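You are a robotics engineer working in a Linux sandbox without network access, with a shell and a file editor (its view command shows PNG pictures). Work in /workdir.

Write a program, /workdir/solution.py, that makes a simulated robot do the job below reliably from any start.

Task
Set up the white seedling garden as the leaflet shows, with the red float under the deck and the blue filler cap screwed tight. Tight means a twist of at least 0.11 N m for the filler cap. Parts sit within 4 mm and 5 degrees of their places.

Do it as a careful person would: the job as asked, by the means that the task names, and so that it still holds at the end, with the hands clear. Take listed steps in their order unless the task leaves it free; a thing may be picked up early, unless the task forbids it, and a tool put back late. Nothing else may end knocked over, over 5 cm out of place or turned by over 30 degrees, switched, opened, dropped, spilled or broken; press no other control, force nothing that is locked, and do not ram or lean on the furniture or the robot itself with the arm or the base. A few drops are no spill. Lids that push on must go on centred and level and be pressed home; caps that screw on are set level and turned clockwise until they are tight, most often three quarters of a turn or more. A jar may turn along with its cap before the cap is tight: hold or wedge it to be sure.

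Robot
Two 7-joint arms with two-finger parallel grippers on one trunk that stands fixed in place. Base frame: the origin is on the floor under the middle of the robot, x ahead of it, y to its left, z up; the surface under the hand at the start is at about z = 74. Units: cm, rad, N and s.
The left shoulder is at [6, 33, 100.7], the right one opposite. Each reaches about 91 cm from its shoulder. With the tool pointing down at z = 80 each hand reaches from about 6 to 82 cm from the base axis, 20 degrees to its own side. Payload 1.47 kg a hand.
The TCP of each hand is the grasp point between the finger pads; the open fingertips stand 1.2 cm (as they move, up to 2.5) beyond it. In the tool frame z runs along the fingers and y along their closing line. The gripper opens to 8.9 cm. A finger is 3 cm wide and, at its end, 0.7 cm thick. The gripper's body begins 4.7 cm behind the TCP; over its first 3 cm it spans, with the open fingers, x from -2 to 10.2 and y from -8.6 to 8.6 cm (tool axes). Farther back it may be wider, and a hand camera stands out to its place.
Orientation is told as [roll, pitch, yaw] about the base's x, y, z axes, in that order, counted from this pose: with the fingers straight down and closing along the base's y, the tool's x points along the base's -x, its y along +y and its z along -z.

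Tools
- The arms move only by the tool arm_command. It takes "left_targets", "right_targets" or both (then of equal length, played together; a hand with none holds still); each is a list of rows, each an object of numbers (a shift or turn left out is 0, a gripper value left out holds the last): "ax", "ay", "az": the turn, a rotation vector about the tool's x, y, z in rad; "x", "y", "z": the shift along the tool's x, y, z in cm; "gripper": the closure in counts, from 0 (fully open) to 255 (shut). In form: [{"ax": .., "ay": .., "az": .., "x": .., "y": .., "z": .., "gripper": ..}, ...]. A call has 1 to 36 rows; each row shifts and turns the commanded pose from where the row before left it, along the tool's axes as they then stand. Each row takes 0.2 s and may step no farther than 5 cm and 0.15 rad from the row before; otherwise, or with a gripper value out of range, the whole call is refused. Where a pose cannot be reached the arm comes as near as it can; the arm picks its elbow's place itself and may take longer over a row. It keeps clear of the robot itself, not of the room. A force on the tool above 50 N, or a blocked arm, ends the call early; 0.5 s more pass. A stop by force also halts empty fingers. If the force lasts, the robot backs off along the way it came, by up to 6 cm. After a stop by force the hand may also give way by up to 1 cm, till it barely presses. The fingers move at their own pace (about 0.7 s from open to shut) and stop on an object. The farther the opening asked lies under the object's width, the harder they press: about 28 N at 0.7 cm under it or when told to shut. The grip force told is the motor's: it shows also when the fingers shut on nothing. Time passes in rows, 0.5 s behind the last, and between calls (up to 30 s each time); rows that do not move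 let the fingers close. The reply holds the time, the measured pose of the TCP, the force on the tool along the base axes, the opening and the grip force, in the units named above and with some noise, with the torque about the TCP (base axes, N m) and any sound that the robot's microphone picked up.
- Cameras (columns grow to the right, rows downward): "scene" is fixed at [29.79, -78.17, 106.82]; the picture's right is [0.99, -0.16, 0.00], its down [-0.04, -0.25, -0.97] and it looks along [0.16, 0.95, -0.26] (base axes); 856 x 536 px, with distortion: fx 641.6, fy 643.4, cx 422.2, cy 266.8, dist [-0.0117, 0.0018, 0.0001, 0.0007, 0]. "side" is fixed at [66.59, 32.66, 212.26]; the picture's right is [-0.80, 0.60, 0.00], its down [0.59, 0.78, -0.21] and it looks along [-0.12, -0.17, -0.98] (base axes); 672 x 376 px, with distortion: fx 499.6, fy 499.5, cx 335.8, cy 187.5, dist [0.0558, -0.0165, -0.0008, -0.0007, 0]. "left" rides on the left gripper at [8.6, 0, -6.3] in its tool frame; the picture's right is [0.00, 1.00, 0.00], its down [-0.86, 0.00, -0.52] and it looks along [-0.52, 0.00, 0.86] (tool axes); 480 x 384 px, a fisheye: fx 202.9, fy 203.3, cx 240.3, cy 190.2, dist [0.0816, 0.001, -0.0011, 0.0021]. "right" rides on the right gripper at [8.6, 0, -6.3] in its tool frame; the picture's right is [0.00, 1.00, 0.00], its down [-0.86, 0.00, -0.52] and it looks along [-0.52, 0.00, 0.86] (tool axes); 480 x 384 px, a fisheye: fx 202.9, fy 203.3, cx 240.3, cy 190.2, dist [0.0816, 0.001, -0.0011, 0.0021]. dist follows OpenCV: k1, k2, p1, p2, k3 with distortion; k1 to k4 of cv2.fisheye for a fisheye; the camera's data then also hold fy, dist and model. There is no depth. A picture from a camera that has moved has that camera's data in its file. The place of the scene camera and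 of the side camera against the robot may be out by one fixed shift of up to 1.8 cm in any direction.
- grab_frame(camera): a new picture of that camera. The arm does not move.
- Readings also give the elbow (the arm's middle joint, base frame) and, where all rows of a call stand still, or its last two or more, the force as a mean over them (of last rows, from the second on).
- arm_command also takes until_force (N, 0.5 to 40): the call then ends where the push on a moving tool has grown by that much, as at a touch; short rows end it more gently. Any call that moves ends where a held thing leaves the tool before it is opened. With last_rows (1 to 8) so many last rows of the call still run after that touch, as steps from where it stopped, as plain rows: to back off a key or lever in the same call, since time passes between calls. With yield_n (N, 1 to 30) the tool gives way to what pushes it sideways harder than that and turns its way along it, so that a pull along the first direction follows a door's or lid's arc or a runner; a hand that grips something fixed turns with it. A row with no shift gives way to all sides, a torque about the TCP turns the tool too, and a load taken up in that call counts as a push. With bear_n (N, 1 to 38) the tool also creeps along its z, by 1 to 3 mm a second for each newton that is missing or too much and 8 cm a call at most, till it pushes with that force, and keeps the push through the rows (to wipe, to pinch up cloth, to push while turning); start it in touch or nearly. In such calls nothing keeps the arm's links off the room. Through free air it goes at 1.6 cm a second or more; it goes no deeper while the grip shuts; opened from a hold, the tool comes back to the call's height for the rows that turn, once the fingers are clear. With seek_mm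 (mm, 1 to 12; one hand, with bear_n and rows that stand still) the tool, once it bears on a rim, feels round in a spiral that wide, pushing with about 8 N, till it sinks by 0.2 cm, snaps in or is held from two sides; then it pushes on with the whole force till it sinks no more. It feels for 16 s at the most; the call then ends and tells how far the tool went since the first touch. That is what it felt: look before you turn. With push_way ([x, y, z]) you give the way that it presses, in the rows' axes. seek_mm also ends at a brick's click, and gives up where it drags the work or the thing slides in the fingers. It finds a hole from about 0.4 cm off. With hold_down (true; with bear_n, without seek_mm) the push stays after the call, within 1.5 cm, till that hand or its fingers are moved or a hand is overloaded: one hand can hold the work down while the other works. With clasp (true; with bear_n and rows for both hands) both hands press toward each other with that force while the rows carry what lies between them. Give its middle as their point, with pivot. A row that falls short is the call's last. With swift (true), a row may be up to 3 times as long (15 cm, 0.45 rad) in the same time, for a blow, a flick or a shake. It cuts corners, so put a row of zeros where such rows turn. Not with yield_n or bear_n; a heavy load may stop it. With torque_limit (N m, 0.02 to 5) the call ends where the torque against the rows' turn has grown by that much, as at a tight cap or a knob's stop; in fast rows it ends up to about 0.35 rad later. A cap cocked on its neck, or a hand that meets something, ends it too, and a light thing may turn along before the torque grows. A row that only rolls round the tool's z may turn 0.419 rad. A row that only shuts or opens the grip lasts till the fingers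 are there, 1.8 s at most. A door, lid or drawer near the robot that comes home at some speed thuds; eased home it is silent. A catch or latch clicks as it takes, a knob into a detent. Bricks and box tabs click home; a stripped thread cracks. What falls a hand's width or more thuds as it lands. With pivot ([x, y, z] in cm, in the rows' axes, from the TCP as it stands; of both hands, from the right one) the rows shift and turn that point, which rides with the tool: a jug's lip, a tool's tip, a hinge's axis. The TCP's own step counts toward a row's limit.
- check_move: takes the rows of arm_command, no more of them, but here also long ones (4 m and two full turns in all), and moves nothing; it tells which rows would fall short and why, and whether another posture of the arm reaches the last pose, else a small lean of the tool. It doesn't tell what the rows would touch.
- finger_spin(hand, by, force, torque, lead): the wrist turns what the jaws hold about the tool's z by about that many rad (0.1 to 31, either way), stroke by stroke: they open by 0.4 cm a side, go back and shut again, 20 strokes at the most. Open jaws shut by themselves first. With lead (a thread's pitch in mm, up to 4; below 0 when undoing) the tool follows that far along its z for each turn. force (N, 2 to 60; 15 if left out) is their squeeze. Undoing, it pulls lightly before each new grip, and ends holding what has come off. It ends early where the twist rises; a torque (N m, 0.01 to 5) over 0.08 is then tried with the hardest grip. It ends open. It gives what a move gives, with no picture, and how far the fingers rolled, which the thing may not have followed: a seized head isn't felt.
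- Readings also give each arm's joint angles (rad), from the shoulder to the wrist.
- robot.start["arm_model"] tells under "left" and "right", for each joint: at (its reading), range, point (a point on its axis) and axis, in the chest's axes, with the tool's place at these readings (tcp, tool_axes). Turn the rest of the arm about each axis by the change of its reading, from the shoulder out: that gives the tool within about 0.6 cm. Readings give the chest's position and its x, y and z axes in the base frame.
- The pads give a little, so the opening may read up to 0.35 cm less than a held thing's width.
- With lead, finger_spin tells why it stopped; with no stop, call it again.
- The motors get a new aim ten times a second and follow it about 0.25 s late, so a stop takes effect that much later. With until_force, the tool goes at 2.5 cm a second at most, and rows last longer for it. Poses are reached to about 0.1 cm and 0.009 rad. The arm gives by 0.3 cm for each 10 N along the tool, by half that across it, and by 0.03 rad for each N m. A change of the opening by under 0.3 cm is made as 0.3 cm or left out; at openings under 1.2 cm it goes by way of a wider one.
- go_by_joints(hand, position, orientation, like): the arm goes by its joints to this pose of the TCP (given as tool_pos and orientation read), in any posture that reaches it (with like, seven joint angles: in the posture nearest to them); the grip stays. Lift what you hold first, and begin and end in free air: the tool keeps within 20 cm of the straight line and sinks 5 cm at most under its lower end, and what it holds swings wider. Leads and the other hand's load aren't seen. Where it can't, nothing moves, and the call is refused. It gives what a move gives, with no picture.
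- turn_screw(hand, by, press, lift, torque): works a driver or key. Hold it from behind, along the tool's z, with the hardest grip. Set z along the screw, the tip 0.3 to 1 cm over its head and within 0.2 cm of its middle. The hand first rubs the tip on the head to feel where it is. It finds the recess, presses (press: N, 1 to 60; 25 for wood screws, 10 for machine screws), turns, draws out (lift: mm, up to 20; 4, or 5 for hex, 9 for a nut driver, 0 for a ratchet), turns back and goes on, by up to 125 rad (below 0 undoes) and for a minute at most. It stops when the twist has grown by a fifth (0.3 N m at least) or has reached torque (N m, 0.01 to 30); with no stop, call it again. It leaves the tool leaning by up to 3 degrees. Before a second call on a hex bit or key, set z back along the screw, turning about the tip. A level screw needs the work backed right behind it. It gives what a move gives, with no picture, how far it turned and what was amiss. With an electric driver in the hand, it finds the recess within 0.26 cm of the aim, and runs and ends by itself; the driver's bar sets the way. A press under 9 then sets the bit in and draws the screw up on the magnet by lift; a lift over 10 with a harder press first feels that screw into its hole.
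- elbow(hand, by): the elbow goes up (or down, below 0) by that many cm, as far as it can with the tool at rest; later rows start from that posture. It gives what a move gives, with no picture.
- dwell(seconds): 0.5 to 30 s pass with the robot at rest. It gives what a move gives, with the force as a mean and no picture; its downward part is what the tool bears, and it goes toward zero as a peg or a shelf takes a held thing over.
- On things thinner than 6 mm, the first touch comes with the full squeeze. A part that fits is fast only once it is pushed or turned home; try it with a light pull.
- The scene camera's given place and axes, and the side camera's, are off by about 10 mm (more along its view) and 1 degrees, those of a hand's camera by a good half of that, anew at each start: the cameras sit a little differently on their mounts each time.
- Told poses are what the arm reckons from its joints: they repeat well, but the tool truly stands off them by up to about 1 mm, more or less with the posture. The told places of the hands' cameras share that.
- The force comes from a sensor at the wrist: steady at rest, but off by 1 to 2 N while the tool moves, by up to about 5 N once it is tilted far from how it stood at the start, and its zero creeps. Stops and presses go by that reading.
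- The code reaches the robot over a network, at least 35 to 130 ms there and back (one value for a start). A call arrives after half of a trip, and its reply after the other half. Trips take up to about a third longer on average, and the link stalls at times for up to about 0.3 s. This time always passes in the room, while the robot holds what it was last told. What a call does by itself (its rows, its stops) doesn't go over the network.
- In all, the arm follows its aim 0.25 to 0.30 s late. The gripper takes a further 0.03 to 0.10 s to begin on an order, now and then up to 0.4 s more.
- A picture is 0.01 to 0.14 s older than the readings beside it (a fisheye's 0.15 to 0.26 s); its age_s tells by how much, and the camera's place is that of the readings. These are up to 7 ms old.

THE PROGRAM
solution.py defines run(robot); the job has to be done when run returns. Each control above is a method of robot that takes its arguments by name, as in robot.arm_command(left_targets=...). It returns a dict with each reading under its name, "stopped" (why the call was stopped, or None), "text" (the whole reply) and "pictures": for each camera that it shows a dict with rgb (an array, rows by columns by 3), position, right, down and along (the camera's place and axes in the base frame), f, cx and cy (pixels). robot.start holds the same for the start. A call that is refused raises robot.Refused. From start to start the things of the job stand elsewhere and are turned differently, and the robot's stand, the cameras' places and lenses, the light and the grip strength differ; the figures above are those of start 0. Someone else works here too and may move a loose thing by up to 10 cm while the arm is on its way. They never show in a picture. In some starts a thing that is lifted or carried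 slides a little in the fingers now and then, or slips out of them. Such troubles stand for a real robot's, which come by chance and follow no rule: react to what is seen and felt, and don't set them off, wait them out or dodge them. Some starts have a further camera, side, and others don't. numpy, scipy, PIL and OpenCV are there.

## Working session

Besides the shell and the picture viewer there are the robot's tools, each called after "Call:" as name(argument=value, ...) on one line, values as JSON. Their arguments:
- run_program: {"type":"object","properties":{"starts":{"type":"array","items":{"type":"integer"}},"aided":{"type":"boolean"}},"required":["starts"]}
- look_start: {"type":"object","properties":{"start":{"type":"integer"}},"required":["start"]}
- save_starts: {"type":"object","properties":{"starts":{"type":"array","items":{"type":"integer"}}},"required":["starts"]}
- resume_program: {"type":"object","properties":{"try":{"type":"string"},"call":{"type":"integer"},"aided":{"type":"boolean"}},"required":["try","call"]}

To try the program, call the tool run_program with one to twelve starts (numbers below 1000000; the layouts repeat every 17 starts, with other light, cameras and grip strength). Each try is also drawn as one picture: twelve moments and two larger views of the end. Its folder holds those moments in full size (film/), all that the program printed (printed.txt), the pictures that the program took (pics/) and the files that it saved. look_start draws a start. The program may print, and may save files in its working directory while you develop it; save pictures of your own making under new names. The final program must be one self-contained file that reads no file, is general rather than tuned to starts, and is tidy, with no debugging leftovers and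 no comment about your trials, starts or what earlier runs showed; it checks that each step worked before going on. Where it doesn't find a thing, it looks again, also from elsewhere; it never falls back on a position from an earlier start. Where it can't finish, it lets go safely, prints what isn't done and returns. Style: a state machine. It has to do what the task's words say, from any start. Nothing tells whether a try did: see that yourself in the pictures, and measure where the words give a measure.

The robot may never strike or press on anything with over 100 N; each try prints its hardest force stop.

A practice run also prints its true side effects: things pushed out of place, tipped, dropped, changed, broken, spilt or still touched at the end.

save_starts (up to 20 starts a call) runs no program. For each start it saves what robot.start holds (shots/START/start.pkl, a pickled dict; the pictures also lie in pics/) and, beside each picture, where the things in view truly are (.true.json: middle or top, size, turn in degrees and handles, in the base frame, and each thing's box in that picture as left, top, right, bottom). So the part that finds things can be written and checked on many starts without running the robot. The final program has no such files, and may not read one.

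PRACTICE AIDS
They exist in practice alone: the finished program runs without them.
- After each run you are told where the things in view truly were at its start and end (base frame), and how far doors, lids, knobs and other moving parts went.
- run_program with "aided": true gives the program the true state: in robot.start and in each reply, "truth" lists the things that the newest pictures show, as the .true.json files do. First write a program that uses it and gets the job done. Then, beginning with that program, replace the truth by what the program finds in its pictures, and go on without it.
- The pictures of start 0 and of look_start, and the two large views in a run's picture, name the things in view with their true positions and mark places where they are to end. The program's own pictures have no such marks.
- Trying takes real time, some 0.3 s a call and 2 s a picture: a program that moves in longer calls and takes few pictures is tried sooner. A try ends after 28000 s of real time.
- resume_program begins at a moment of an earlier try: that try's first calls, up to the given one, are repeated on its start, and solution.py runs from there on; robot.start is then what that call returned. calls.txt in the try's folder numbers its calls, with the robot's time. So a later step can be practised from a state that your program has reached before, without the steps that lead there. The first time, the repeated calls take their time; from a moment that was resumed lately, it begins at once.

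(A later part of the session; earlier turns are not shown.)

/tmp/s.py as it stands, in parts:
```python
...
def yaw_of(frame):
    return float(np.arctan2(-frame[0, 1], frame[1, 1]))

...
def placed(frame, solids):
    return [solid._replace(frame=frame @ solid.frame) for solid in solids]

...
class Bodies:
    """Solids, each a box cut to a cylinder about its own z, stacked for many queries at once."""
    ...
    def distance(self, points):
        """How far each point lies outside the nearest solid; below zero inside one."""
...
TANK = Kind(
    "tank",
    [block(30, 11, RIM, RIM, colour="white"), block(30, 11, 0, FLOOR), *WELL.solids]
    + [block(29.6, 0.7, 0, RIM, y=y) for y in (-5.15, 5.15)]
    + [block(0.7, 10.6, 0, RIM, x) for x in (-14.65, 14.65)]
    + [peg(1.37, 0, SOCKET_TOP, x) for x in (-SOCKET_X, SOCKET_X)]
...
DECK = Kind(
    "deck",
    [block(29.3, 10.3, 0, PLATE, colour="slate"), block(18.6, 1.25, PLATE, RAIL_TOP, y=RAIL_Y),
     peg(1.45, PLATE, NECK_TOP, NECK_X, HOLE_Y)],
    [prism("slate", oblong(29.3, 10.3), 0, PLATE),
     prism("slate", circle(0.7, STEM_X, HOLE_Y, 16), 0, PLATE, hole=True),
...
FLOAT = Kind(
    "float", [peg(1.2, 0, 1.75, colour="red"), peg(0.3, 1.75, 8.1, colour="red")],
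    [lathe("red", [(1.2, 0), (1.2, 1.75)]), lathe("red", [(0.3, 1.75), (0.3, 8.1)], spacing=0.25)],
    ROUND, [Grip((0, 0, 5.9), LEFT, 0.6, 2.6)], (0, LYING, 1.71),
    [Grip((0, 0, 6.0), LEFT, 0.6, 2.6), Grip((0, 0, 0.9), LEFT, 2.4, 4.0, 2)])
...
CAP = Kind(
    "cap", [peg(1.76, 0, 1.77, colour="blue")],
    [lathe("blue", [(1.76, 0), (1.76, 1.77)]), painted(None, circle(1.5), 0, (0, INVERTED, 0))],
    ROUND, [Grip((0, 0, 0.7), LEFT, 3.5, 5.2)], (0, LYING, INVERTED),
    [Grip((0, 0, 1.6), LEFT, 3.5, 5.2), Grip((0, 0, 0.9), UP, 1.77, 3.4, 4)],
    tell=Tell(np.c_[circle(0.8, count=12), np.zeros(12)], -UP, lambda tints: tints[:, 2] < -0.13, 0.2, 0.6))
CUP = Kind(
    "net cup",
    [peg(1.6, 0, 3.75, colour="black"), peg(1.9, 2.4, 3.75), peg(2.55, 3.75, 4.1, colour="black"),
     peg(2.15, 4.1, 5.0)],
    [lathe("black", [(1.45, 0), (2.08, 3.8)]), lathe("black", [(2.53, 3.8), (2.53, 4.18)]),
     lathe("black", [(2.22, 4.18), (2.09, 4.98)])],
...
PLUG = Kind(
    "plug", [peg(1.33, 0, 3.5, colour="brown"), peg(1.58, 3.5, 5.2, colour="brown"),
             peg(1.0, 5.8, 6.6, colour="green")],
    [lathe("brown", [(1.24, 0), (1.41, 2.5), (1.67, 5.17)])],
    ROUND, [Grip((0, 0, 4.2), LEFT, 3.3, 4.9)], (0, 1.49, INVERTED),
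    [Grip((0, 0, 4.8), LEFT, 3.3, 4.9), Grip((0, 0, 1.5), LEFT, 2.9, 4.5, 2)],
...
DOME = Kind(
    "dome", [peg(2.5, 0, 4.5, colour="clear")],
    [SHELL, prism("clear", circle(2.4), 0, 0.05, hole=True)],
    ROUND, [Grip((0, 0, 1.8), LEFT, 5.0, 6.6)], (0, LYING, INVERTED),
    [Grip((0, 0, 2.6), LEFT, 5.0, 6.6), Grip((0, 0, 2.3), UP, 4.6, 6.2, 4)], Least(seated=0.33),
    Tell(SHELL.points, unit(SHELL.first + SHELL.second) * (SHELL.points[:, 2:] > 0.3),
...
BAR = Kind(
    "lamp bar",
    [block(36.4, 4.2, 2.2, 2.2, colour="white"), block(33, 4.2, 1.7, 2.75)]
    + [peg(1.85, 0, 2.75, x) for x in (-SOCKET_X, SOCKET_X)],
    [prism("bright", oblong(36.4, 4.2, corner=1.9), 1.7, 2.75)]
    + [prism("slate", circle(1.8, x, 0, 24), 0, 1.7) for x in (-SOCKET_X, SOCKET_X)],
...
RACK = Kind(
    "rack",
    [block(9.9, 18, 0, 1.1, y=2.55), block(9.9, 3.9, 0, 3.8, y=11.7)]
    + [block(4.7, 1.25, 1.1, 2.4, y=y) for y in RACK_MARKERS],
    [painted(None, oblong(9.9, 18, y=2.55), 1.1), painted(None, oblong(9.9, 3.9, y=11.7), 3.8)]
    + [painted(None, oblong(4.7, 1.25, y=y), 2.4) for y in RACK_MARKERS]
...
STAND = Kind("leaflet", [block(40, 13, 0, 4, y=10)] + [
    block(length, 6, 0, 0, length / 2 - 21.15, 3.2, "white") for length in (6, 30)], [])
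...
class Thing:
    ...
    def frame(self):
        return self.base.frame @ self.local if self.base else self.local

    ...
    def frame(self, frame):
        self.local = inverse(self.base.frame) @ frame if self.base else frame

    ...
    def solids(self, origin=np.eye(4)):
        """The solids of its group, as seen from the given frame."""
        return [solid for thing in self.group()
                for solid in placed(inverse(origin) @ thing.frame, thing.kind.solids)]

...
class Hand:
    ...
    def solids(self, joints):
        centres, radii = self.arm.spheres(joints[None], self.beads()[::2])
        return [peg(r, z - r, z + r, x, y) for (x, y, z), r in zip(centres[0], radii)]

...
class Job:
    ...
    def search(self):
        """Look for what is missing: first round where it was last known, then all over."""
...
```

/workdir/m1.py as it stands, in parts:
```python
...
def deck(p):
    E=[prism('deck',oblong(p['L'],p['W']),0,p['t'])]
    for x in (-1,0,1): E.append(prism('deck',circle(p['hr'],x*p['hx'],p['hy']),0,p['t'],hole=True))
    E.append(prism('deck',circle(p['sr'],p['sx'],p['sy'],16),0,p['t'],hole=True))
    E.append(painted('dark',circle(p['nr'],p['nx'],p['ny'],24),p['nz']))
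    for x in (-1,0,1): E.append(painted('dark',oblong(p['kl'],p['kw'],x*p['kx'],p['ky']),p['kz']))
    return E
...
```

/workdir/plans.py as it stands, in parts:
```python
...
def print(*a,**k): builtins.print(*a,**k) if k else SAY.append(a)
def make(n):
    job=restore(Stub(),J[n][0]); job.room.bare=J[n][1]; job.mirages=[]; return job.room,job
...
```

```bash
cd /workdir && cat src/h_room.py
```

```text
# ---------------------------------------------------------------- the room as it is known

WALL_BEHIND_EDGE = 3.0
STANDING = pose((0, 0, TABLE))
FOUND, FAINT = 0.4, 0.3
# How far a part may be off in the fingers: if it has kept its place, if it is long, if it has slid.
HELD = np.array([0.06, 0.04, 0.06, 0.003, 0.006, 0.003])
HELD_LONG = np.array([0.08, 0.06, 0.15, 0.015, 0.03, 0.006])
SLID = np.array([0.5, 0.0, 0.5, 0.0, 0.11, 0.0])
# The heights at which a fallen part may lie propped, and how a long one may be tipped there.
PROPS, TIPS = (1.5, 4.5, 7.5), list(product((-0.3, 0, 0.3), (-0.15, 0, 0.15)))
# Room kept free for tall things until they have been found.
UNSURVEYED = [block(200, 300, 0, TABLE + 20, x=125), block(200, 300, 0, TABLE + 28, x=168)]


def standing(doubt):
    """The spread of a thing that stands where it is thought to, give or take the doubt."""
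    return np.array([doubt, doubt, 0, 0, 0, 0.06 * doubt])


def loose(kind, doubt):
    """The spread, in its own axes, of a thing that may be off in every way."""
    extent = beads(kind.solids)[:, :3].var(axis=0)
    swings = doubt / np.maximum(np.sqrt(extent.sum() - extent), 2) / 2
    return np.r_[doubt, doubt, doubt, swings * (1, 1, kind.places < ROUND)]


def with_mount(shift, share=1.0):
    """The spread of a standing thing's place together with that of a camera's mount."""
    return np.diag([shift, shift, 0, 0, 0, 0.06 * shift] + [0.4 * share] * 3
                   + [0.01 * share] * 3)[:, [0, 1, 5, 6, 7, 8, 9, 10, 11]]


def likest_turn(kind, yaw):
    """The nearest turn about its z after which a thing of the kind looks the same."""
    return yaw - wrap(yaw, 2 * np.pi / kind.places) * (kind.places < ROUND)


def is_at(thing, frame, within=0.6):
    """Whether the thing has the given place, or one that looks the same."""
    alike = likest_turn(thing.kind, yaw_of(inverse(frame) @ thing.frame))
    moved = carry(frame @ upright(0, 0, 0, alike) @ inverse(thing.frame), thing.outline)
    return norm(moved - thing.outline).max() < within


def fit_from(frames, thing, views, others, spread, pivot=None):
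    """The best match of a thing that is fitted from each of the frames. Nothing is changed."""
    believed, matches = thing.frame, []
    for thing.frame in frames:
        about = pose(thing.middle, thing.frame[:3, :3]) if pivot is None else pivot
        matches.append(fit(thing, views, others, spread, about))
    thing.frame = believed
    return max(matches, key=lambda match: match.weight)


class Room:
    """The robot, its latest readings and the things that it has found or misses."""

    def __init__(self, robot):
        self.robot, self.readings = robot, robot.start
        self.left, self.right = self.hands = [Hand(self, side) for side in HANDS]
        self.things, self.placed, self.missing, self.unknown = [], {}, {}, UNSURVEYED
        self.tank = self.top = self.strangers = self.bare = None
        views = [View(hand, robot.start["pictures"][hand.side]) for hand in self.hands]
        for view in views:
            tints, shown = view.plan(GRID[50:130:2, 50:240:2], TABLE)
            wooden = shown & (norm(tints[..., :2] - (0.27, 0.38)) < 0.2)
            view.hand.wood = np.median(tints[wooden], axis=0)
        self.first_views = views
        self.find_table(views[:1])

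    def call(self, control, **arguments):
        """Use one of the robot's controls; tells why it was stopped, if it was."""
        self.readings = getattr(self.robot, control)(**arguments)
        return self.readings["stopped"]

    def seat_of(self, step):
        return self.placed[step.base].frame @ step.seat if step.base else step.seat

    def scenery(self, but=()):
        """The solids of all known things but the given ones."""
        return [solid for thing in self.things if thing not in but
                for solid in placed(thing.frame, thing.kind.solids)]

    def obstacles(self, hand, but=(), later=False, floor=TABLE):
        """All that a hand and its load must keep clear of, now or once the other is at rest."""
        room = [block(400, 400, 0, TABLE), block(200, 300, 0, floor, x=115),
                block(400, 100, 0, 300, y=self.wall + 50), *self.unknown]
        for thing, haunts in self.missing.items():
            more = 10 * bool(thing.riders)
            room += [solid._replace(half=solid.half + (more, more, 0), radius=solid.radius + more)
                     for frame in haunts for solid in placed(frame, thing.solids(thing.frame))]
        other = hand.other.solids(hand.other.home if later else hand.other.joints)
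        return Bodies(room + other + self.scenery([*but, *hand.riders]))

    def is_free(self, thing, margin):
        """Whether the thing's core keeps so far from all other things.

        A part that has gone astray isn't taken for something that has been there all along.
        """
        if self.missing.get(thing):
            cells = (thing.outline[:, :2] - GRID[0, 0]) / CELL
            if np.mean(ndimage.map_coordinates(self.strangers, cells.T, order=0)) > 0.3:
                return False
        others = Bodies(self.scenery(thing.group()) + [block(1, 1, 0, 1)])
        return others.distance(beads(thing.solids())[:, :3]).min() > margin

    def find_table(self, views):
        """Find the table top's extent, where the wood's colour ends; the wall is at its left."""
        evidence = sum(view.wood() - 0.4 * view.shows(TABLE_TOP, None) for view in views)
        left = 200 + np.argmax(np.cumsum(evidence[60:120, 200:].sum(axis=0)))
        depth = np.cumsum(evidence[:, left - 40:left - 4].sum(axis=1))
        front, back = np.argmin(depth[:80]), np.argmax(depth)
        self.top = np.array([GRID[[front, back], 0, 0], GRID[0, [0, left], 1]])

    def map_strangers(self, views):
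        """Note where things not of the job lie, and how far each point is from them and the edge."""
        parts = Bodies(self.scenery([thing for thing in self.things if thing.root().kind is STAND]))
        wooden = sum(view.wood() - 0.35 * view.shows(TABLE_TOP, parts) for view in views) > 0
        inside = np.all((GRID > self.top[:, 0]) & (GRID < self.top[:, 1]), axis=-1)
        self.strangers = inside & ~wooden & (parts.distance(TABLE_TOP) > 3)
        self.bare = ndimage.distance_transform_edt(inside & ~self.strangers, CELL)

    def free_spots(self, part, radius):
        """A few points of the table that have this much room for the part, the handiest first."""
        points = TABLE_TOP[::4, ::4]
        known = Bodies(self.scenery([part])).distance(points + UP)
        spare = np.minimum(self.bare[::4, ::4] - 2, known) - radius
        merit = np.minimum(spare, 7) - 0.1 * norm(points[..., :2] - (45, 0))
        peaks = (merit == ndimage.maximum_filter(merit, 5)) & (spare > 1)
        return points[peaks][np.argsort(-merit[peaks])][:5]

    @property
    def wall(self):
        return self.top[1, 1] + WALL_BEHIND_EDGE

    def floors(self):
        """The heights and areas of the places that a part may lie on: the table and the tank."""
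        floors = [(TABLE, self.top + (2, -2))]
        if self.tank in self.things:
            covered = any(rider.kind is DECK for rider in self.tank.riders)
            reach = np.abs(self.tank.frame[:2, :2]) @ (15, 5.5)
            floors.append((TABLE + (LEDGE + PLATE if covered else FLOOR),
                           self.tank.frame[:2, 3:] + np.outer(reach, (-1, 1))))
        return floors

    def look(self, point, distance, bearings=(-1, 0, 1), slant=0.55, ahead=None):
        """Pictures of a point from several sides, by the nearest free hand that can take them."""
        views = []
        hands = sorted(self.hands, key=lambda hand: norm(hand.frame[:3, 3] - point))
        for farther, hand in product((0, 12), hands):
            if len(views) < 2 and not hand.riders:
                if not hand.other.riders:
                    hand.other.rest()
                middle = np.arctan2(*(point - hand.arm.shoulder)[1::-1]) if ahead is None else ahead
                views += hand.look_round(point, distance + farther, middle + np.array(bearings), slant)
        return views

    # Measuring what is where it should be

    def refit(self, thing, views, doubt):
        """Measure where a thing is, first with what it stands on; what isn't there is missed.

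        A thing that was missed before, and then found where it had been, is given more credit.
        """
        root = thing.root()
        for each, spread in [(root, standing(doubt))] + [(thing, standing(0.1))] * (thing is not root):
            others, pivot = self.scenery(each.group()), upright(*each.middle, yaw_of(each.frame))
            match = fit(each, views, others, spread, pivot, alone=each is not root)
            if match.share > FOUND:
                each.frame = match.frame
            latest = fit(each, views[-1:], others, standing(0.05), pivot)
            least = np.array([each.kind.least.stayed, each.kind.least.crosswise]) / (1 + each.false_alarms)
            if latest.count > 20 and np.any((latest.share, latest.crosswise) < least):
                self.miss(each)
                raise Setback(f"the {each.name} isn't where it was")

    def is_seated(self, part, views):
        """Whether the views show the part at its seat rather than anywhere near it."""
        others, pivot = self.scenery(part.group()), pose(part.middle, part.frame[:3, :3])
        seated, best = (fit(part, views, others, loose(part.kind, doubt), pivot, alone=True)
                        for doubt in (0.06, 0.5))
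        share = max(seated.share, best.share * is_at(part, best.frame))
        return share > max(part.kind.least.seated, best.share - 0.15)

    def orient(self, tank, views):
        """Settle which way round the tank stands, by the float's well on its floor."""
        frames = [tank.frame @ spin for spin in spins(2)]
        shares = [fit(Thing(WELL, frame), views, placed(frame, TANK.solids), standing(0.15)).share
                  for frame in frames]
        if np.ptp(shares) < 0.25:
            raise Setback("the float's well isn't to be seen in the tank")
        tank.frame = frames[np.argmax(shares)]

    def calibrate(self, hand, deck, views, deck_doubt, mount_doubt=1.0):
        """Find how the hand's camera truly sits, from views of the deck from several sides."""
        views = [view for view in views if view.hand is hand]
        spread = with_mount(deck_doubt, mount_doubt)
        for batch in [[view] for view in views] + [views]:
            if batch is views:
                spread = with_mount(0.1, 0.3)
            match = fit(deck, batch, self.scenery([deck]), spread)
            if match.share > 0.6:
                deck.frame, hand.correction, spread = match.frame, match.correction, match.spread
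        if match.share < 0.6:
            raise Setback(f"the {hand.side} camera's pictures of the deck don't agree")
        hand.doubt = 0.2

    # Finding what isn't

    def miss(self, thing, *haunts):
        """Take a thing out of the room, and note the frames at which it may yet be."""
        thing.mount(None)
        self.things = [other for other in self.things if other not in thing.group()]
        self.missing[thing] = haunts or [thing.frame]

    def take_stock(self, views):
        """Miss the loose parts that the views should show and don't."""
        for thing in self.things:
            if thing.kind.grips and not thing.base:
                match = fit(thing, views, self.scenery([thing]), standing(0.2), pose(thing.middle))
                if match.count > 60 and match.share < FAINT:
                    self.miss(thing)

    def find(self, thing, views, area, rest=STANDING, yaws=None, tries=5):
        """Matches at the places where a thing like this one seems to rest, the likeliest first."""
        others, believed, found = self.scenery(thing.group()), thing.frame, []
        doubt = 0.5 if thing.kind.places == ROUND else 1.0
        turns = thing.kind.places < ROUND or rest[2, 2] ** 2 < 0.9
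        spread = np.array([doubt, doubt, 0, 0, 0, 0.08 * turns])
        for thing.frame, score in spot(thing, views, others, rest, area, yaws):
            if tries and self.is_free(thing, -0.05):
                match, tries = fit(thing, views, others, spread, pose(thing.middle)), tries - 1
                if match.share > FOUND and match.hits > 20:
                    found.append((match.share * score ** 0.3, match))
        thing.frame = believed
        return [match for _, match in sorted(found, key=lambda pair: -pair[0])]

    def add(self, make, views, count=1, area=None, **options):
        """Find so many things of a sort standing on the table; tells those that weren't found."""
        wanted = [make() for _ in range(count)]
        area = self.top + (2, -2) if area is None else area
        for match in self.find(make(), views, area, tries=6 + 2 * count, **options):
            if wanted:
                wanted[0].frame = match.frame
                if self.is_free(wanted[0], 0.2):
                    self.things += wanted.pop(0).group()
        return wanted

    def pin_down(self, thing, views):
        """Measure how a thing lies about where it is thought to be; tells whether it is there."""
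        kind, others = thing.kind, self.scenery(thing.group())
        hull = Hull(kind, views, others, thing.middle) if kind.pinches else None
        starts = [thing.frame, *hull.guesses(12)] if hull else [thing.frame]
        free = fit_from(starts, thing, views, others, loose(kind, 0.4))
        centre, rests = carry(inverse(thing.frame), thing.middle), []
        for thing.frame in thing.frame, free.frame:
            floor = min((floor for floor, _ in self.floors()), key=lambda floor: abs(floor - thing.floor))
            for lean in {0, *kind.leans}:
                step = 0.52 if 0 < lean < INVERTED else 7 if kind.places == ROUND else np.pi
                for yaw in yaw_of(thing.frame) + np.arange(0, 6, step):
                    frame = upright(0, 0, 0, yaw) @ resting(kind, lean, floor)
                    rests.append(pose((*(thing.middle - carry(frame, centre))[:2], 0)) @ frame)
        level = fit_from(rests, thing, views, others, np.array([0.6, 0.6, 0, 0, 0, 0.13]), pose(thing.middle))
        match = free if free.weight > level.weight + 0.08 * level.count else level
        roll = np.arctan2(-match.frame[2, 1], -match.frame[2, 0]) * (match is free)
        thing.frame = match.frame @ upright(0, 0, 0, likest_turn(kind, roll))
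        return match.share > kind.least.found + (0 if not hull or hull.admits(thing) else 0.22)

    def guesses(self, thing, views):
        """Frames at which the views suggest a missing thing, the likeliest first.

        It may be where it was last known, rest on a floor, or lie propped on something.
        """
        kind, others, propped = thing.kind, self.scenery(thing.group()), []
        starts = [[frame, raised(frame, 1.2)] for frame in self.missing[thing]]
        for height in PROPS if kind in (DECK, BAR) else ():
            starts += [[frame @ nudge((0, 0, 0, *tip, 0)) for tip in TIPS] for frame, _
                       in spot(thing, views, others, raised(STANDING, height), self.top)[:3]]
        matches = [fit_from(frames, thing, views, others, loose(kind, 0.6)) for frames in starts]
        for (floor, area), lean in product(self.floors(), {0, *kind.leans}):
            rest = resting(kind, lean, floor)
            matches += self.find(thing, views, area, rest, tries=25)
            propped += spot(thing, views, others, raised(rest, PROPS[0]), area)[:3] if kind.pinches else []
        guesses = [(match.weight, match.frame) for match in matches if match.share > FOUND]
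        guesses += [(20 * score, frame) for frame, score in propped if score > 0.3]
        return [frame for _, frame in sorted(guesses, key=lambda pair: -pair[0])]

    def refind(self, thing, views, tried):
        """Look for a missing thing in the views, and make sure of it from close by.

        tried lists the points at which it has been looked for in vain.
        """
        most = len(tried) + 2
        for thing.frame in self.guesses(thing, views):
            untried = all(norm(thing.middle - point) > 3 for point in tried)
            if len(tried) < most and untried and self.is_free(thing, -0.65):
                tried.append(thing.middle)
                close = self.look(thing.middle, 42 if thing.riders else 22)
                there = self.pin_down(thing, close + views[-3:])
                stayed = any(norm((thing.frame - frame)[:3, 3]) < 2 for frame in self.missing[thing])
                if there and (stayed or self.is_free(thing, -0.3)):
                    del self.missing[thing]
                    thing.false_alarms += stayed
                    self.things += thing.group()
                    return
```

```bash
cd /workdir && cat mkjobs2.py; cat off.py | head -40; cat > l1.py <<'E'
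from plans import *
for n in range(17):
    room,job=make(n)
    g=lambda k:[t for t in room.things if t.kind is k]
    tank=room.tank; T=tank.frame[:2,3]
    f=lambda t,yaw=True: f"{(t.frame[:2,3]-T).round().astype(int)}"+(f"{np.degrees(yaw_of(t.frame)):.0f}" if yaw else '')
    builtins.print(n,'top',room.top.round().astype(int).ravel(),'tank',T.round().astype(int),f"{np.degrees(yaw_of(tank.frame)):.0f}",'deck',f(g(DECK)[0]),'bar',f(g(BAR)[0]),'rack',f(g(RACK)[0]),'cap',f(g(CAP)[0],0),'flo',f(g(FLOAT)[0],0),'leaf',*[f(t) for t in g(STAND)])
E
python3 l1.py
```

```text
import glob,pickle,json,sys,time
for f in sorted(glob.glob('/workdir/src/*.py')): exec(compile(open(f).read(),f,'exec'))
import lib
np.set_printoptions(precision=2,suppress=True,linewidth=170)
def truth(n):
    n%=17; T={}
    for k in (n,n+17,n+34):
        for f in glob.glob(f'/workdir/shots/{k}/pics/*.true.json'):
            for t in json.load(open(f))['things']: T[(t['name'],tuple(np.round(t['centre'])))]=t
    return list(T.values())
class Stub:
    class Refused(Exception): pass
def replay(folder):
    L=pickle.load(open(folder+'/log.pkl','rb')); r=Stub(); r.start={**L[0][1],'pictures':{L[0][0]:L[0][2],L[1][0]:L[1][2]}}
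    room=Room(r); V=[]
    for e in L:
        side,rd,p=e[:3]
        room.readings=rd; h=room.left if side=='left' else room.right
        v=View(h,p); v.pic=p; v.rd=rd; v.extra=e[3:] ; V.append(v)
    return room,V
def libcam(v):
    c=v.camera; return lib.Cam({**v.pic,'position':c[:3,3],'right':c[:3,0],'down':c[:3,1],'along':c[:3,2]})
def overlay(v,things,P,half,size=450,others=(),gain=1.4,dots=True):
    im,vc=lib.zoom(libcam(v),P,half,size,gain); im=im.copy()
    for t in things:
        p=visible_edges(t,v,opaque(list(others)+t.solids()),False)[0]
        for u in vc.proj(p):
            if np.all(abs(u)<5000) and dots: cv2.circle(im,(int(round(u[0]*16)),int(round(u[1]*16))),12,(255,0,255),-1,cv2.LINE_AA,4)
    return im
def xyy(f): return np.r_[f[:2,3],np.degrees(yaw_of(f))]
0 top [ 25  94 -75  56] tank [57 -3] 82 deck [-24   1]-85 bar [-13   1]90 rack [ -9 -26]-92 cap [-20 -28] flo [-21 -20] leaf [14  4]-92 [ 13 -52]-90
1 top [ 30  98 -75  46] tank [ 63 -11] -89 deck [-24   1]-90 bar [-13   3]88 rack [-11 -27]-86 cap [-25 -30] flo [-25 -17] leaf [13  3]-97 [ 12 -53]-90
2 top [ 35 103 -75  47] tank [ 69 -11] -93 deck [-23   3]-89 bar [-13   1]90 rack [-16 -25]-91 cap [-30 -21] flo [-19 -17] leaf [ 12 -54]-90 [12 -4]-96
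3 top [ 34 103 -75  52] tank [67 -6] -98 deck [-25   4]-91 bar [-13   2]86 rack [-11 -28]-92 cap [ 18 -26] flo [-24 -18] leaf [ 13 -53]-90 [11  3]-94
4 top [ 30  98 -75  62] tank [63  4] -84 deck [-24   4]-91 bar [-12   1]89 rack [-10 -25]-93 cap [-26 -25] flo [-28 -18] leaf [ 13 -53]-90 [14  1]-93
5 top [ 34 104 -75  57] tank [67 -2] -86 deck [-23   2]-89 bar [-13   0]90 rack [-10 -27]-82 cap [-21 -25] flo [-21 -17] leaf [ 13 -53]-90 [14  1]-90
6 top [ 40 104 -75  62] tank [73  5] -90 deck [-23   0]-83 bar [-11   4]88 rack [-14 -25]-92 cap [-25 -27] flo [-28 -19] leaf [ 12 -54]-90 [11 -1]-81
7 top [ 20  88 -75  46] tank [ 52 -10] -86 deck [-23  -4]-89 bar [-12   0]94 rack [ -7 -28]-84 cap [-25 -28] flo [-20 -27] leaf [ 14 -54]-90 [11 -6]-94
8 top [ 35 104 -75  52] tank [65 -7] -91 deck [-22   1]-90 bar [-11   5]89 rack [ -8 -28]-89 cap [-23 -19] flo [-18 -24] leaf [ 16 -52]-90 [9 5]-91
9 top [ 25  93 -75  46] tank [57 -8] -93 deck [-22  -2]-90 bar [-13  -2]88 rack [ -8 -30]-90 cap [-22 -33] flo [-26 -22] leaf [9 4]-92 [ 13 -57]-91
10 top [ 30  98 -75  46] tank [ 63 -11] -84 deck [-25   4]-89 bar [-15   3]91 rack [-11 -27]-80 cap [-26 -18] flo [-24 -29] leaf [ 12 -53]-90 [13  0]-87
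11 top [ 34 102 -75  62] tank [69  6] -85 deck [-25  -6]88 bar [-13   3]96 rack [-10 -28]-85 cap [-26 -32] flo [-21 -29] leaf [ 12 -55]-90 [12 -2]-89
12 top [ 40 104 -75  52] tank [71 -6] -91 deck [-24   1]-89 bar [-12   2]88 rack [-13 -27]-80 cap [  8 -32] flo [-26 -28] leaf [13  1]-92 [ 15 -54]-90
13 top [ 40 104 -75  62] tank [73  3] -85 deck [-24   1]-88 bar [-13   2]88 rack [ -9 -26]-93 cap [-26 -30] flo [-19 -27] leaf [ 13 -52]-90 [13  4]-85
14 top [ 34 103 -75  46] tank [67 -8] -96 deck [-24   5]-87 bar [-13   0]93 rack [ -7 -28]-95 cap [-21 -20] flo [-18 -31] leaf [14 -5]-84 [ 13 -56]-90
15 top [ 34 103 -75  52] tank [68 -8] -87 deck [-25  -5]-90 bar [-13   2]93 rack [-11 -25]-90 cap [-26 -25] flo [ 14 -23] leaf [ 12 -51]-90 [11  3]-93
16 top [ 30  98 -75  46] tank [ 63 -12] -96 deck [-24   4]-88 bar [-13   0]92 rack [ -9 -25]-97 cap [-23 -30] flo [-19 -16] leaf [ 13 -52]-90 [14  7]-94
```

```bash
cd /workdir && cat > l2.py <<'E'
from plans import *
P=builtins.print
rows=[]
for n in range(17):
    room,job=make(n); T=room.tank.frame[:2,3]
    for t in room.things:
        if t.kind in (CUP,PLUG,DOME,CAP,FLOAT):
            others=[o for o in room.things if o is not t]
            d=Bodies([s for o in others for s in placed(o.frame,o.kind.solids)]).distance(t.outline).min()
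            rows.append((n,t.name,*(t.frame[:2,3]-T),*t.frame[:2,3],d,room.top[1,1]-t.frame[1,3],t.frame[0,3]-room.top[0,0]))
for name in ('net cup','plug','dome','cap','float'):
    a=np.array([r[2:] for r in rows if r[1]==name]); P(name,'min',a.min(0).round(1),'max',a.max(0).round(1),'gap pct',np.percentile(a[:,4],[10,25,50]).round(1))
for n in range(17):
    room,job=make(n); big=[t for t in room.things if t.kind in (DECK,BAR,TANK,RACK,STAND)]
    o=[]
    for a in big:
        for b in big:
            if a.kind in (BAR,RACK,TANK) and b is not a and a.name<b.name or a.kind is TANK and b.kind is STAND:
                d=Bodies(b.solids()).distance(a.outline).min()
                if d<6:o.append(f'{a.name[:4]}-{b.name[:4]} {d:.1f}')
    bar=next(t for t in big if t.kind is BAR); deck=next(t for t in big if t.kind is DECK)
    P(n,o,'deck-bar',Bodies(deck.solids()).distance(bar.outline*(1,1,0)+(0,0,74.2)).min().round(1))
E
python3 l2.py; grep -h -A6 "isn't where it was" runs/0{32,40,42,43,44,46}_*/trace.txt | grep -c .; python3 - <<'E'
import glob,re
for f in sorted(glob.glob('/workdir/runs/0[234][0-9]_*/trace.txt')):
    run=int(f.split('/')[-2][:3])
    if run not in (25,28,30,32,40,42,43,44,46): continue
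    last=None; want=False
    for l in open(f):
        if 'APPROACH' in l: last=l
        if "isn't where it was" in l and last: want=l
        if want and 'PIN' in l and 'True' in l:
            a=re.search(r't=\d+ (.*?) \[\s*([-\d.]+)\s+([-\d.]+)',last); b=re.search(r'PIN (.*?) True \[\s*([-\d.]+)\s+([-\d.]+)',l)
            if a and b:
                d=(float(b[2])-float(a[2]),float(b[3])-float(a[3]))
                if abs(d[0])+abs(d[1])>1.5: print(f.split('/')[-2],int(f.split('start')[1].split('/')[0])%17,a[1],'|',b[1],a[2],a[3],'->',round(d[0],1),round(d[1],1))
            want=False
E
```

```text
net cup min [-28.7  21.5  23.2  13.4   2.4   6.3   3.7] max [17.8 52.7 88.6 55.2 16.6 35.4 49.1] gap pct [2.8 4.1 5. ]
plug min [-31.2  15.2  24.1   7.1   2.3   5.4   2.3] max [24.6 53.  88.9 56.1 13.9 40.5 57. ] gap pct [3.5 3.8 4.8]
dome min [-28.3  20.1  32.4  12.5   2.1   5.8   4.5] max [19.6 52.4 84.6 53.  12.9 36.7 50.1] gap pct [3.1 3.9 5.3]
cap min [-30.4 -33.2  26.9 -42.1   2.4  74.6   3.3] max [ 17.9 -18.4  85.3 -21.    6.6  89.6  50.8] gap pct [2.6 3.  4.6]
float min [-28.2 -30.8  30.7 -40.1   2.2  74.2   4.8] max [ 13.7 -15.9  81.7 -14.4   6.2  86.6  47.2] gap pct [2.3 2.8 3.5]
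0 ['lamp-tank 3.8', 'lamp-rack 3.5', 'rack-tank 3.4'] deck-bar 1.8
1 ['lamp-tank 4.3', 'tank-leaf 4.9', 'rack-tank 3.7'] deck-bar 3.4
2 ['lamp-tank 4.3', 'lamp-rack 3.1', 'rack-tank 3.1'] deck-bar 2.8
3 ['lamp-tank 4.2', 'tank-leaf 4.5', 'rack-tank 5.8'] deck-bar 4.1
4 ['lamp-tank 2.4', 'lamp-rack 3.3', 'rack-tank 3.3'] deck-bar 5.3
5 ['lamp-tank 4.6', 'lamp-rack 3.8', 'rack-tank 2.3'] deck-bar 2.2
6 ['lamp-tank 3.6', 'tank-leaf 2.5', 'rack-tank 2.9'] deck-bar 1.9
7 ['lamp-tank 4.2', 'lamp-rack 4.9', 'tank-leaf 4.3', 'rack-tank 4.4'] deck-bar 3.6
8 ['lamp-tank 2.9', 'tank-leaf 2.8', 'rack-tank 4.8'] deck-bar 4.3
9 ['lamp-tank 4.9', 'lamp-rack 5.4', 'tank-leaf 3.7'] deck-bar 1.9
10 ['lamp-tank 5.9', 'rack-tank 2.2'] deck-bar 2.5
11 ['lamp-tank 4.5', 'tank-leaf 5.9', 'rack-tank 4.1'] deck-bar 3.3
12 ['lamp-tank 4.0', 'lamp-rack 5.1', 'rack-tank 2.1'] deck-bar 3.9
13 ['lamp-tank 4.0', 'lamp-rack 4.2', 'rack-tank 3.5'] deck-bar 2.8
14 ['lamp-tank 2.9', 'lamp-rack 3.9', 'tank-leaf 5.1', 'rack-tank 5.8'] deck-bar 3.4
15 ['lamp-tank 4.9', 'lamp-rack 3.3', 'tank-leaf 3.8', 'rack-tank 1.9'] deck-bar 4.5
16 ['lamp-tank 3.2', 'lamp-rack 2.0', 'rack-tank 3.7'] deck-bar 3.9
270
028_start80 12 deck | tank 47.2 -5.11 -> 23.6 -0.8
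028_start81 13 plug at the cap's end | plug 44.41 49.5 -> -1.3 7.1
028_start83 15 net cup at the cap's end | net cup 39.86 26.08 -> 1.3 5.8
028_start88 3 filler cap | cap 85.32 -32.55 -> -1.5 0.7
030_start98 13 dome in the middle | dome 73.38 40.98 -> 8.3 -0.6
032_start114 12 net cup at the cap's end | net cup 88.62 27.42 -> -5.0 1.3
032_start116 14 dome at the cap's end | dome 50.52 37.73 -> 2.1 -7.8
032_start122 3 deck | deck 42.58 -2.64 -> 2.1 -6.0
040_start153 0 net cup at the float's end | net cup 55.52 36.34 -> -5.8 7.6
040_start164 11 plug in the middle | plug 52.64 32.24 -> 6.2 -3.4
040_start168 15 net cup at the float's end | net cup 69.2 16.34 -> 4.9 7.1
042_start179 9 dome in the middle | dome 47.79 22.55 -> -7.7 1.1
042_start180 10 deck | deck 38.73 -7.23 -> -1.8 5.7
042_start181 11 net cup at the float's end | net cup 70.73 29.55 -> 4.7 7.2
042_start182 12 deck | deck 47.28 -4.96 -> -1.8 -6.0
042_start184 14 net cup at the cap's end | net cup 55.68 27.07 -> 6.8 -0.9
043_start187 0 filler cap | cap 37.12 -30.35 -> -2.4 7.1
043_start190 3 plug | plug 50.85 22.64 -> 1.4 3.5
043_start190 3 plug | plug 50.84 22.65 -> 1.4 3.5
043_start190 3 plug | plug 50.85 22.63 -> 1.4 3.5
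043_start190 3 plug | plug 50.84 22.65 -> 1.4 3.5
043_start190 3 dome at the cap's end | dome 55.43 45.61 -> -5.7 -2.0
043_start195 8 filler cap | cap 41.88 -25.5 -> 1.4 -9.1
044_start202 15 plug at the float's end | plug 62.8 34.26 -> -5.7 8.1
044_start206 2 deck | deck 45.65 -7.77 -> -4.1 3.9
044_start224 3 net cup in the middle | net cup 46.58 18.19 -> 5.1 1.2
046_start226 5 plug in the middle | plug 41.72 37.87 -> 5.4 -6.4
046_start227 6 filler cap | cap 48.25 -22.15 -> -0.4 7.2
046_start233 12 net cup in the middle | net cup 51.23 21.44 -> -1.5 -9.2
046_start235 14 net cup in the middle | net cup 42.53 19.47 -> 0.3 5.5
046_start236 15 plug at the cap's end | plug 45.5 35.07 -> -7.2 1.5
```

```bash
cd /workdir && cat src/a_head.py src/c_solid.py src/e_arm.py; sed -n 140,219p src/d_parts.py
```

```text
"""Assemble the seedling garden as its leaflet shows.

A state machine takes the leaflet's steps in order: float, deck, filler cap, net cups, plugs,
domes, markers, posts, lamp bar. Parts are found and measured by fitting their shapes to the
hand cameras' pictures, and each step is checked before the next begins. Units: cm, rad, N.
"""
from collections import namedtuple
from contextlib import suppress
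from copy import copy
from itertools import chain, product

import cv2
import numpy as np
from scipy import ndimage
from scipy.sparse.csgraph import dijkstra
from scipy.spatial.transform import Rotation

TABLE = 74.0
AHEAD, LEFT, UP = np.eye(3)
TOOL_DOWN = np.diag([-1.0, 1.0, -1.0])
HANDS = ("left", "right")


class Setback(Exception):
    """A step went wrong in a way that another attempt may mend."""


class Unreachable(Setback):
    """An arm has no clear posture or way for a move; it hasn't moved."""


# ---------------------------------------------------------------- poses (4 x 4 matrices)

def turn(vector):
    """The rotation matrix of a rotation vector."""
    return cv2.Rodrigues(np.asarray(vector, float))[0]


def turn_of(matrix):
    """The rotation vector of a rotation matrix or pose."""
    return Rotation.from_matrix(matrix[:3, :3]).as_rotvec()


def pose(position=(0, 0, 0), rotation=None):
    out = np.eye(4)
    out[:3, 3] = position
    if rotation is not None:
        out[:3, :3] = rotation
    return out


def upright(x, y, z, yaw=0.0):
    return pose((x, y, z), turn((0, 0, yaw)))


def spins(count):
    """So many even turns about z."""
    return [upright(0, 0, 0, 2 * np.pi * k / count) for k in range(count)]


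def nudge(six):
    """The pose of three shifts and a rotation vector."""
    return pose(six[:3], turn(six[3:]))


def inverse(frame):
    return pose(-frame[:3, :3].T @ frame[:3, 3], frame[:3, :3].T)


def carry(frame, points):
    """Points of a frame, or of each of a stack of frames, in the axes that it is given in."""
    shift = frame[:3, 3] if frame.ndim == 2 else frame[..., None, :3, 3]
    return np.asarray(points, float) @ frame[..., :3, :3].swapaxes(-1, -2) + shift


def raised(frame, height):
    return pose((0, 0, height)) @ frame


def yaw_of(frame):
    return float(np.arctan2(-frame[0, 1], frame[1, 1]))


def lean_of(frame):
    return float(np.arccos(np.clip(frame[2, 2], -1, 1)))


def wrap(angle, period=2 * np.pi):
    return (angle + period / 2) % period - period / 2


def norm(vectors):
    return np.linalg.norm(vectors, axis=-1)


def unit(vectors):
    return vectors / (norm(vectors)[..., None] + 1e-12)



# ---------------------------------------------------------------- shapes as solids

Solid = namedtuple("Solid", "frame half radius colour")


def block(length, width, low, high, x=0.0, y=0.0, colour=None):
    """A box. One with a colour serves to spot its thing; if it has no height, for that alone."""
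    half = np.array([length, width, high - low]) / 2
    return Solid(pose((x, y, (low + high) / 2)), half, norm(half), colour)


def peg(radius, low, high, x=0.0, y=0.0, colour=None):
    return block(2 * radius, 2 * radius, low, high, x, y, colour)._replace(radius=radius)


def placed(frame, solids):
    return [solid._replace(frame=frame @ solid.frame) for solid in solids]


def beads(solids):
    """Spheres (x, y, z, radius) that roughly fill the solids."""
    rows = []
    for frame, half, _, _ in (solid for solid in solids if solid.half[2]):
        size = np.clip(half.min(), 0.8, 2.6)
        counts = np.ceil(half / size / 1.3).astype(int)
        axes = [np.linspace(-1, 1, n) * (h - size) * (n > 1) for h, n in zip(half, counts)]
        centres = np.stack(np.meshgrid(*axes), axis=-1).reshape(-1, 3)
        rows.append(np.c_[carry(frame, centres), np.full(len(centres), size)])
    return np.vstack(rows)


class Bodies:
    """Solids, each a box cut to a cylinder about its own z, stacked for many queries at once."""

    def __init__(self, solids):
        solids = [solid for solid in solids if solid.half[2]] or solids
        self.inward = np.array([inverse(solid.frame)[:3] for solid in solids], np.float32)
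        self.halves = np.array([solid.half for solid in solids], np.float32).T[..., None]
        self.radii = np.array([solid.radius for solid in solids], np.float32)[:, None]

    def local(self, points):
        """The points' x, y and z in every solid's own frame."""
        flat = np.reshape(points, (-1, 3)).astype(np.float32)
        return (self.inward[..., :3] @ flat.T + self.inward[..., 3:]).swapaxes(0, 1)

    def distance(self, points):
        """How far each point lies outside the nearest solid; below zero inside one."""
        local = self.local(points)
        x, y, z = np.abs(local) - self.halves
        side = np.hypot(np.maximum(x, 0), np.maximum(y, 0)) + np.minimum(np.maximum(x, y), 0)
        side = np.maximum(side, np.hypot(local[0], local[1]) - self.radii)
        gap = np.hypot(np.maximum(side, 0), np.maximum(z, 0)) + np.minimum(np.maximum(side, z), 0)
        return gap.min(axis=0).reshape(np.shape(points)[:-1])

    def hide(self, eye, points, slack=0.1):
        """Which points lie inside a solid, or behind one as the eye sees it."""
        start = self.local(eye)
        ray = self.local(points) - start + 1e-6
        one, two = (slack - self.halves - start) / ray, (self.halves - slack - start) / ray
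        a = ray[0] ** 2 + ray[1] ** 2
        b = start[0] * ray[0] + start[1] * ray[1]
        c = start[0] ** 2 + start[1] ** 2 - (self.radii - slack) ** 2
        root = np.sqrt(np.maximum(b * b - a * c, 0))
        enter = np.maximum(np.minimum(one, two).max(axis=0), (-b - root) / a)
        leave = np.minimum(np.maximum(one, two).min(axis=0), (-b + root) / a)
        return ((enter < leave) & (enter > 0) & (enter < 1)).any(axis=0)


# ---------------------------------------------------------------- the arms' geometry

FULL_OPENING, WRIST = 8.9, 24.7
ARM_MARGIN, HAND_MARGIN = 1.5, 0.1
ELBOW_OFFSETS = (0.0, -6.0, 6.0, -12.0, 12.0, -19.0, 19.0)


def fingertip(opening):
    """How far the fingertips stand beyond the TCP."""
    return np.sqrt(5.5 ** 2 - (opening / 2 - 0.9) ** 2) - 3.0


def finger_beads(opening):
    """Spheres (x, y, z, radius) for the fingers and their knuckles, in the tool frame."""
    tip, y = fingertip(opening), opening / 2
    rows = [(x, y + 0.35, tip - z, 0.4) for x in (-1.1, -0.4, 0.4, 1.1) for z in (0.35, 1.1)]
    rows += [(x, y + 0.7, tip - z, 0.75) for x in (-0.75, 0.75) for z in (2.2, 3.3, 4.4)]
    rows += [(0, y + 1.7, tip - 5.6, 1.5), (0, 4.0 + 0.72 * y, tip - 7.2, 1.6)]
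    return np.vstack([rows, np.multiply(rows, (1, -1, 1, 1))])


PALM_BEADS = np.array(
    [(0, y, -7.1, 2.7) for y in (-2.9, 0, 2.9)] + [(0, y, -10.8, 3.2) for y in (-2.3, 2.3)]
    + [(0, y, -15, 3.9) for y in (-1.5, 1.5)]
    + [(-3.8, 0, -9.7, 2.7), (9.3, 0, -8.1, 2.4), (6.8, 0, -10, 1.1), (4.8, 0, -11.3, 1.1)])


class Arm:
    """The kinematics and bulk of one arm, for many postures at once."""

    def __init__(self, start, side):
        model = start["arm_model"][side]
        chest = pose(start["chest position"], np.transpose(start["chest axes"]))
        self.sign = 1 if side == "left" else -1
        self.zero, self.limits = np.array(model["at"]), np.array(model["range"])
        self.points = carry(chest, model["point"])
        self.axes = unit(np.array(model["axis"]) @ chest[:3, :3].T)
        self.tip = chest @ pose(model["tcp"], turn(turn_of(np.transpose(model["tool_axes"]))))
        self.twists = np.zeros((7, 4, 4))
        self.twists[:, :3, :3] = np.cross(np.eye(3), self.axes[:, None])
        self.twists[:, :3, 3] = np.cross(self.points, self.axes)
        self.shoulder = shoulder = self.points[0]
        elbow, wrist = self.points[3], self.points[4]
        _, back, down, out, rear, across, _ = self.axes * self.sign
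        self.bulk = [
            (0, shoulder - 6.5 * back, 5.5), (1, shoulder - 10 * down - 6.5 * back, 5.5),
            (1, shoulder - 19 * down, 5.0), (2, elbow - 3 * out, 5.0),
            (2, elbow - 3 * out + 7 * down, 5.0), (3, elbow + 7.5 * out, 6.3),
            (3, wrist + 27 * rear + 7.5 * out, 5.8), (3, wrist + 27 * rear, 4.5),
            (3, wrist + 17 * rear, 4.3), (4, wrist + 7 * rear + 6 * across, 4.0),
            (4, wrist + 5.5 * across, 4.5), (4, wrist - 1.5 * across, 4.5),
            (6, carry(self.tip, (0, 0, -26)), 4.3), (6, carry(self.tip, (0, 0, -19)), 4.3)]

    def links(self, joints):
        """How each link has moved from the model's posture."""
        angles = (joints - self.zero)[..., None, None]
        links = np.eye(4) + np.sin(angles) * self.twists
        links += (1 - np.cos(angles)) * (self.twists @ self.twists)
        for k in range(1, 7):
            links[:, k] = links[:, k - 1] @ links[:, k]
        return links

    def tools(self, joints):
        return self.links(joints)[:, 6] @ self.tip

    def spheres(self, joints, hand):
        """The centres and radii of the arm's spheres, followed by those of the hand."""
        links = self.links(joints)
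        centres = [links[:, k, :3, :3] @ centre + links[:, k, :3, 3] for k, centre, _ in self.bulk]
        held = carry(links[:, 6] @ self.tip, hand[:, :3])
        radii = np.r_[[radius + ARM_MARGIN for _, _, radius in self.bulk], hand[:, 3] + HAND_MARGIN]
        return np.concatenate([np.stack(centres, axis=1), held], axis=1), radii

    def seeds(self, goals):
        """Elbow-up postures that point toward the goals."""
        away = goals[:, :3, 3] - WRIST * goals[:, :3, 2] - self.shoulder
        bearing = np.arctan2(away[:, 1], away[:, 0])
        reach = np.clip((norm(away) - 35) / 35, 0, 1)
        joints = np.tile([0.0, -0.4, 0.0, 2.2, 0.0, 1.3, 0.1], (len(goals), 1))
        joints[:, 0] = -self.sign * bearing
        return joints + reach[:, None] * np.array([0, 1.4, 0, -1.5, 0, -0.2, 0])

    def solve(self, goals, joints, offsets=None):
        """Postures that reach the goals from the given ones, and which of them do.

        With offsets, the elbow is drawn that far sideways out of the arm's upright plane.
        """
        joints = np.array(joints, float)
        sideways = unit(np.cross(UP, goals[:, :3, 3] - WRIST * goals[:, :3, 2] - self.shoulder))
        for count in range(10 if offsets is None else 22):
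            links = self.links(joints)
            tools = links[:, 6] @ self.tip
            axes = np.einsum("nkij,kj->nki", links[..., :3, :3], self.axes)
            points = np.einsum("nkij,kj->nki", links[..., :3, :3], self.points) + links[..., :3, 3]
            sine = np.cross(tools[:, :3, :3], goals[:, :3, :3], axis=1).sum(axis=2) / 2
            cosine = (np.sum(tools[:, :3, :3] * goals[:, :3, :3], axis=(1, 2)) - 1) / 2
            error = np.zeros((len(goals), 7))
            slope = np.zeros((len(goals), 7, 7))
            error[:, :3] = (goals - tools)[:, :3, 3] / 30
            error[:, 3:6] = unit(sine) * np.arctan2(norm(sine), cosine)[:, None]
            slope[..., :3] = np.cross(axes, tools[:, None, :3, 3] - points) / 30
            slope[..., 3:6] = axes
            if offsets is not None and count < 15:
                swing = np.cross(axes[:, :3], points[:, 3:4] - points[:, :3])
                slope[:, :3, 6] = np.einsum("nki,ni->nk", swing, sideways) / 120
                error[:, 6] = (offsets - np.sum((points[:, 3] - self.shoulder) * sideways, 1)) / 120
            damping = (2e-4 + 0.03 * norm(error[:, :6]))[:, None, None] * np.eye(7)
            step = np.linalg.solve(slope @ slope.swapaxes(1, 2) + damping, slope @ error[..., None])
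            joints += step[..., 0] / np.maximum(1, np.abs(step[:, :6]).max(axis=1) / 0.5)
        if offsets is not None:
            joints[:, 6] = wrap(joints[:, 6])
        return joints, (norm(error[:, :6]) < 2e-3) & (self.slack(joints) > 0.12)

    def slack(self, joints):
        """How far the postures are from a joint's limit, a straight elbow or a locked shoulder.

        Near that lock, a small move of the tool swings the elbow far out.
        """
        room = np.minimum(joints - self.limits[:, 0], self.limits[:, 1] - joints).min(axis=1)
        lock = np.hypot(joints[:, 1], np.cos(joints[:, 2]))
        return np.min([room, joints[:, 3] - 0.58, lock - 0.3], axis=0)



def resting(kind, lean, floor):
    """The pose in which a thing of the kind lies on a floor at the given lean."""
    rotation = turn((0, lean, 0))
    heights = [edges.points @ rotation[2] for edges in kind.edges] if lean else [[0]]
    return pose((0, 0, floor - min(map(min, heights))), rotation)


class Thing:
    """Something in the room. It rides on its base, a thing or a hand, if it has one."""

    def __init__(self, kind, frame=np.eye(4), base=None):
        self.kind, self.name, self.false_alarms = kind, kind.name, 0
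        self.base, self.riders, self.local = None, [], frame
        self.mount(base, frame)

    @property
    def frame(self):
        return self.base.frame @ self.local if self.base else self.local

    @frame.setter
    def frame(self, frame):
        self.local = inverse(self.base.frame) @ frame if self.base else frame

    @property
    def middle(self):
        points = beads(self.kind.solids)[:, :3]
        return carry(self.frame, (points.min(axis=0) + points.max(axis=0)) / 2)

    @property
    def outline(self):
        return carry(self.frame, np.vstack([edges.points for edges in self.kind.edges]))

    @property
    def floor(self):
        return self.outline[:, 2].min()

    @property
    def lies_flat(self):
        """Whether it is so low that the fingertips can take it only with their very ends."""
        return self.middle[2] - self.floor < 0.3

    def mount(self, base, local=None):
        """Let it ride on another base, or on none, where it is or at the given place on it."""
        frame = self.frame
        if self.base:
            self.base.riders.remove(self)
        if base:
            base.riders.append(self)
        self.base = base
        self.frame = frame
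        if local is not None:
            self.local = local

    def root(self):
        return self.base.root() if isinstance(self.base, Thing) else self

    def group(self):
        """The thing and all that rides on it."""
        return [self] + [thing for rider in self.riders for thing in rider.group()]

    def solids(self, origin=np.eye(4)):
        """The solids of its group, as seen from the given frame."""
        return [solid for thing in self.group()
                for solid in placed(inverse(origin) @ thing.frame, thing.kind.solids)]


def loaded_rack():
    rack = Thing(RACK)
    for kind, y in zip(MARKERS, RACK_MARKERS):
        Thing(kind, upright(0, y, 1.2, np.pi / 2), rack)
    for x, y in RACK_POSTS:
        Thing(POST, pose((x, y, 1.0)), rack)
    return rack


def leaflet():
    return Thing(SHEET, SHEET_ON_STAND, Thing(STAND)).base
```

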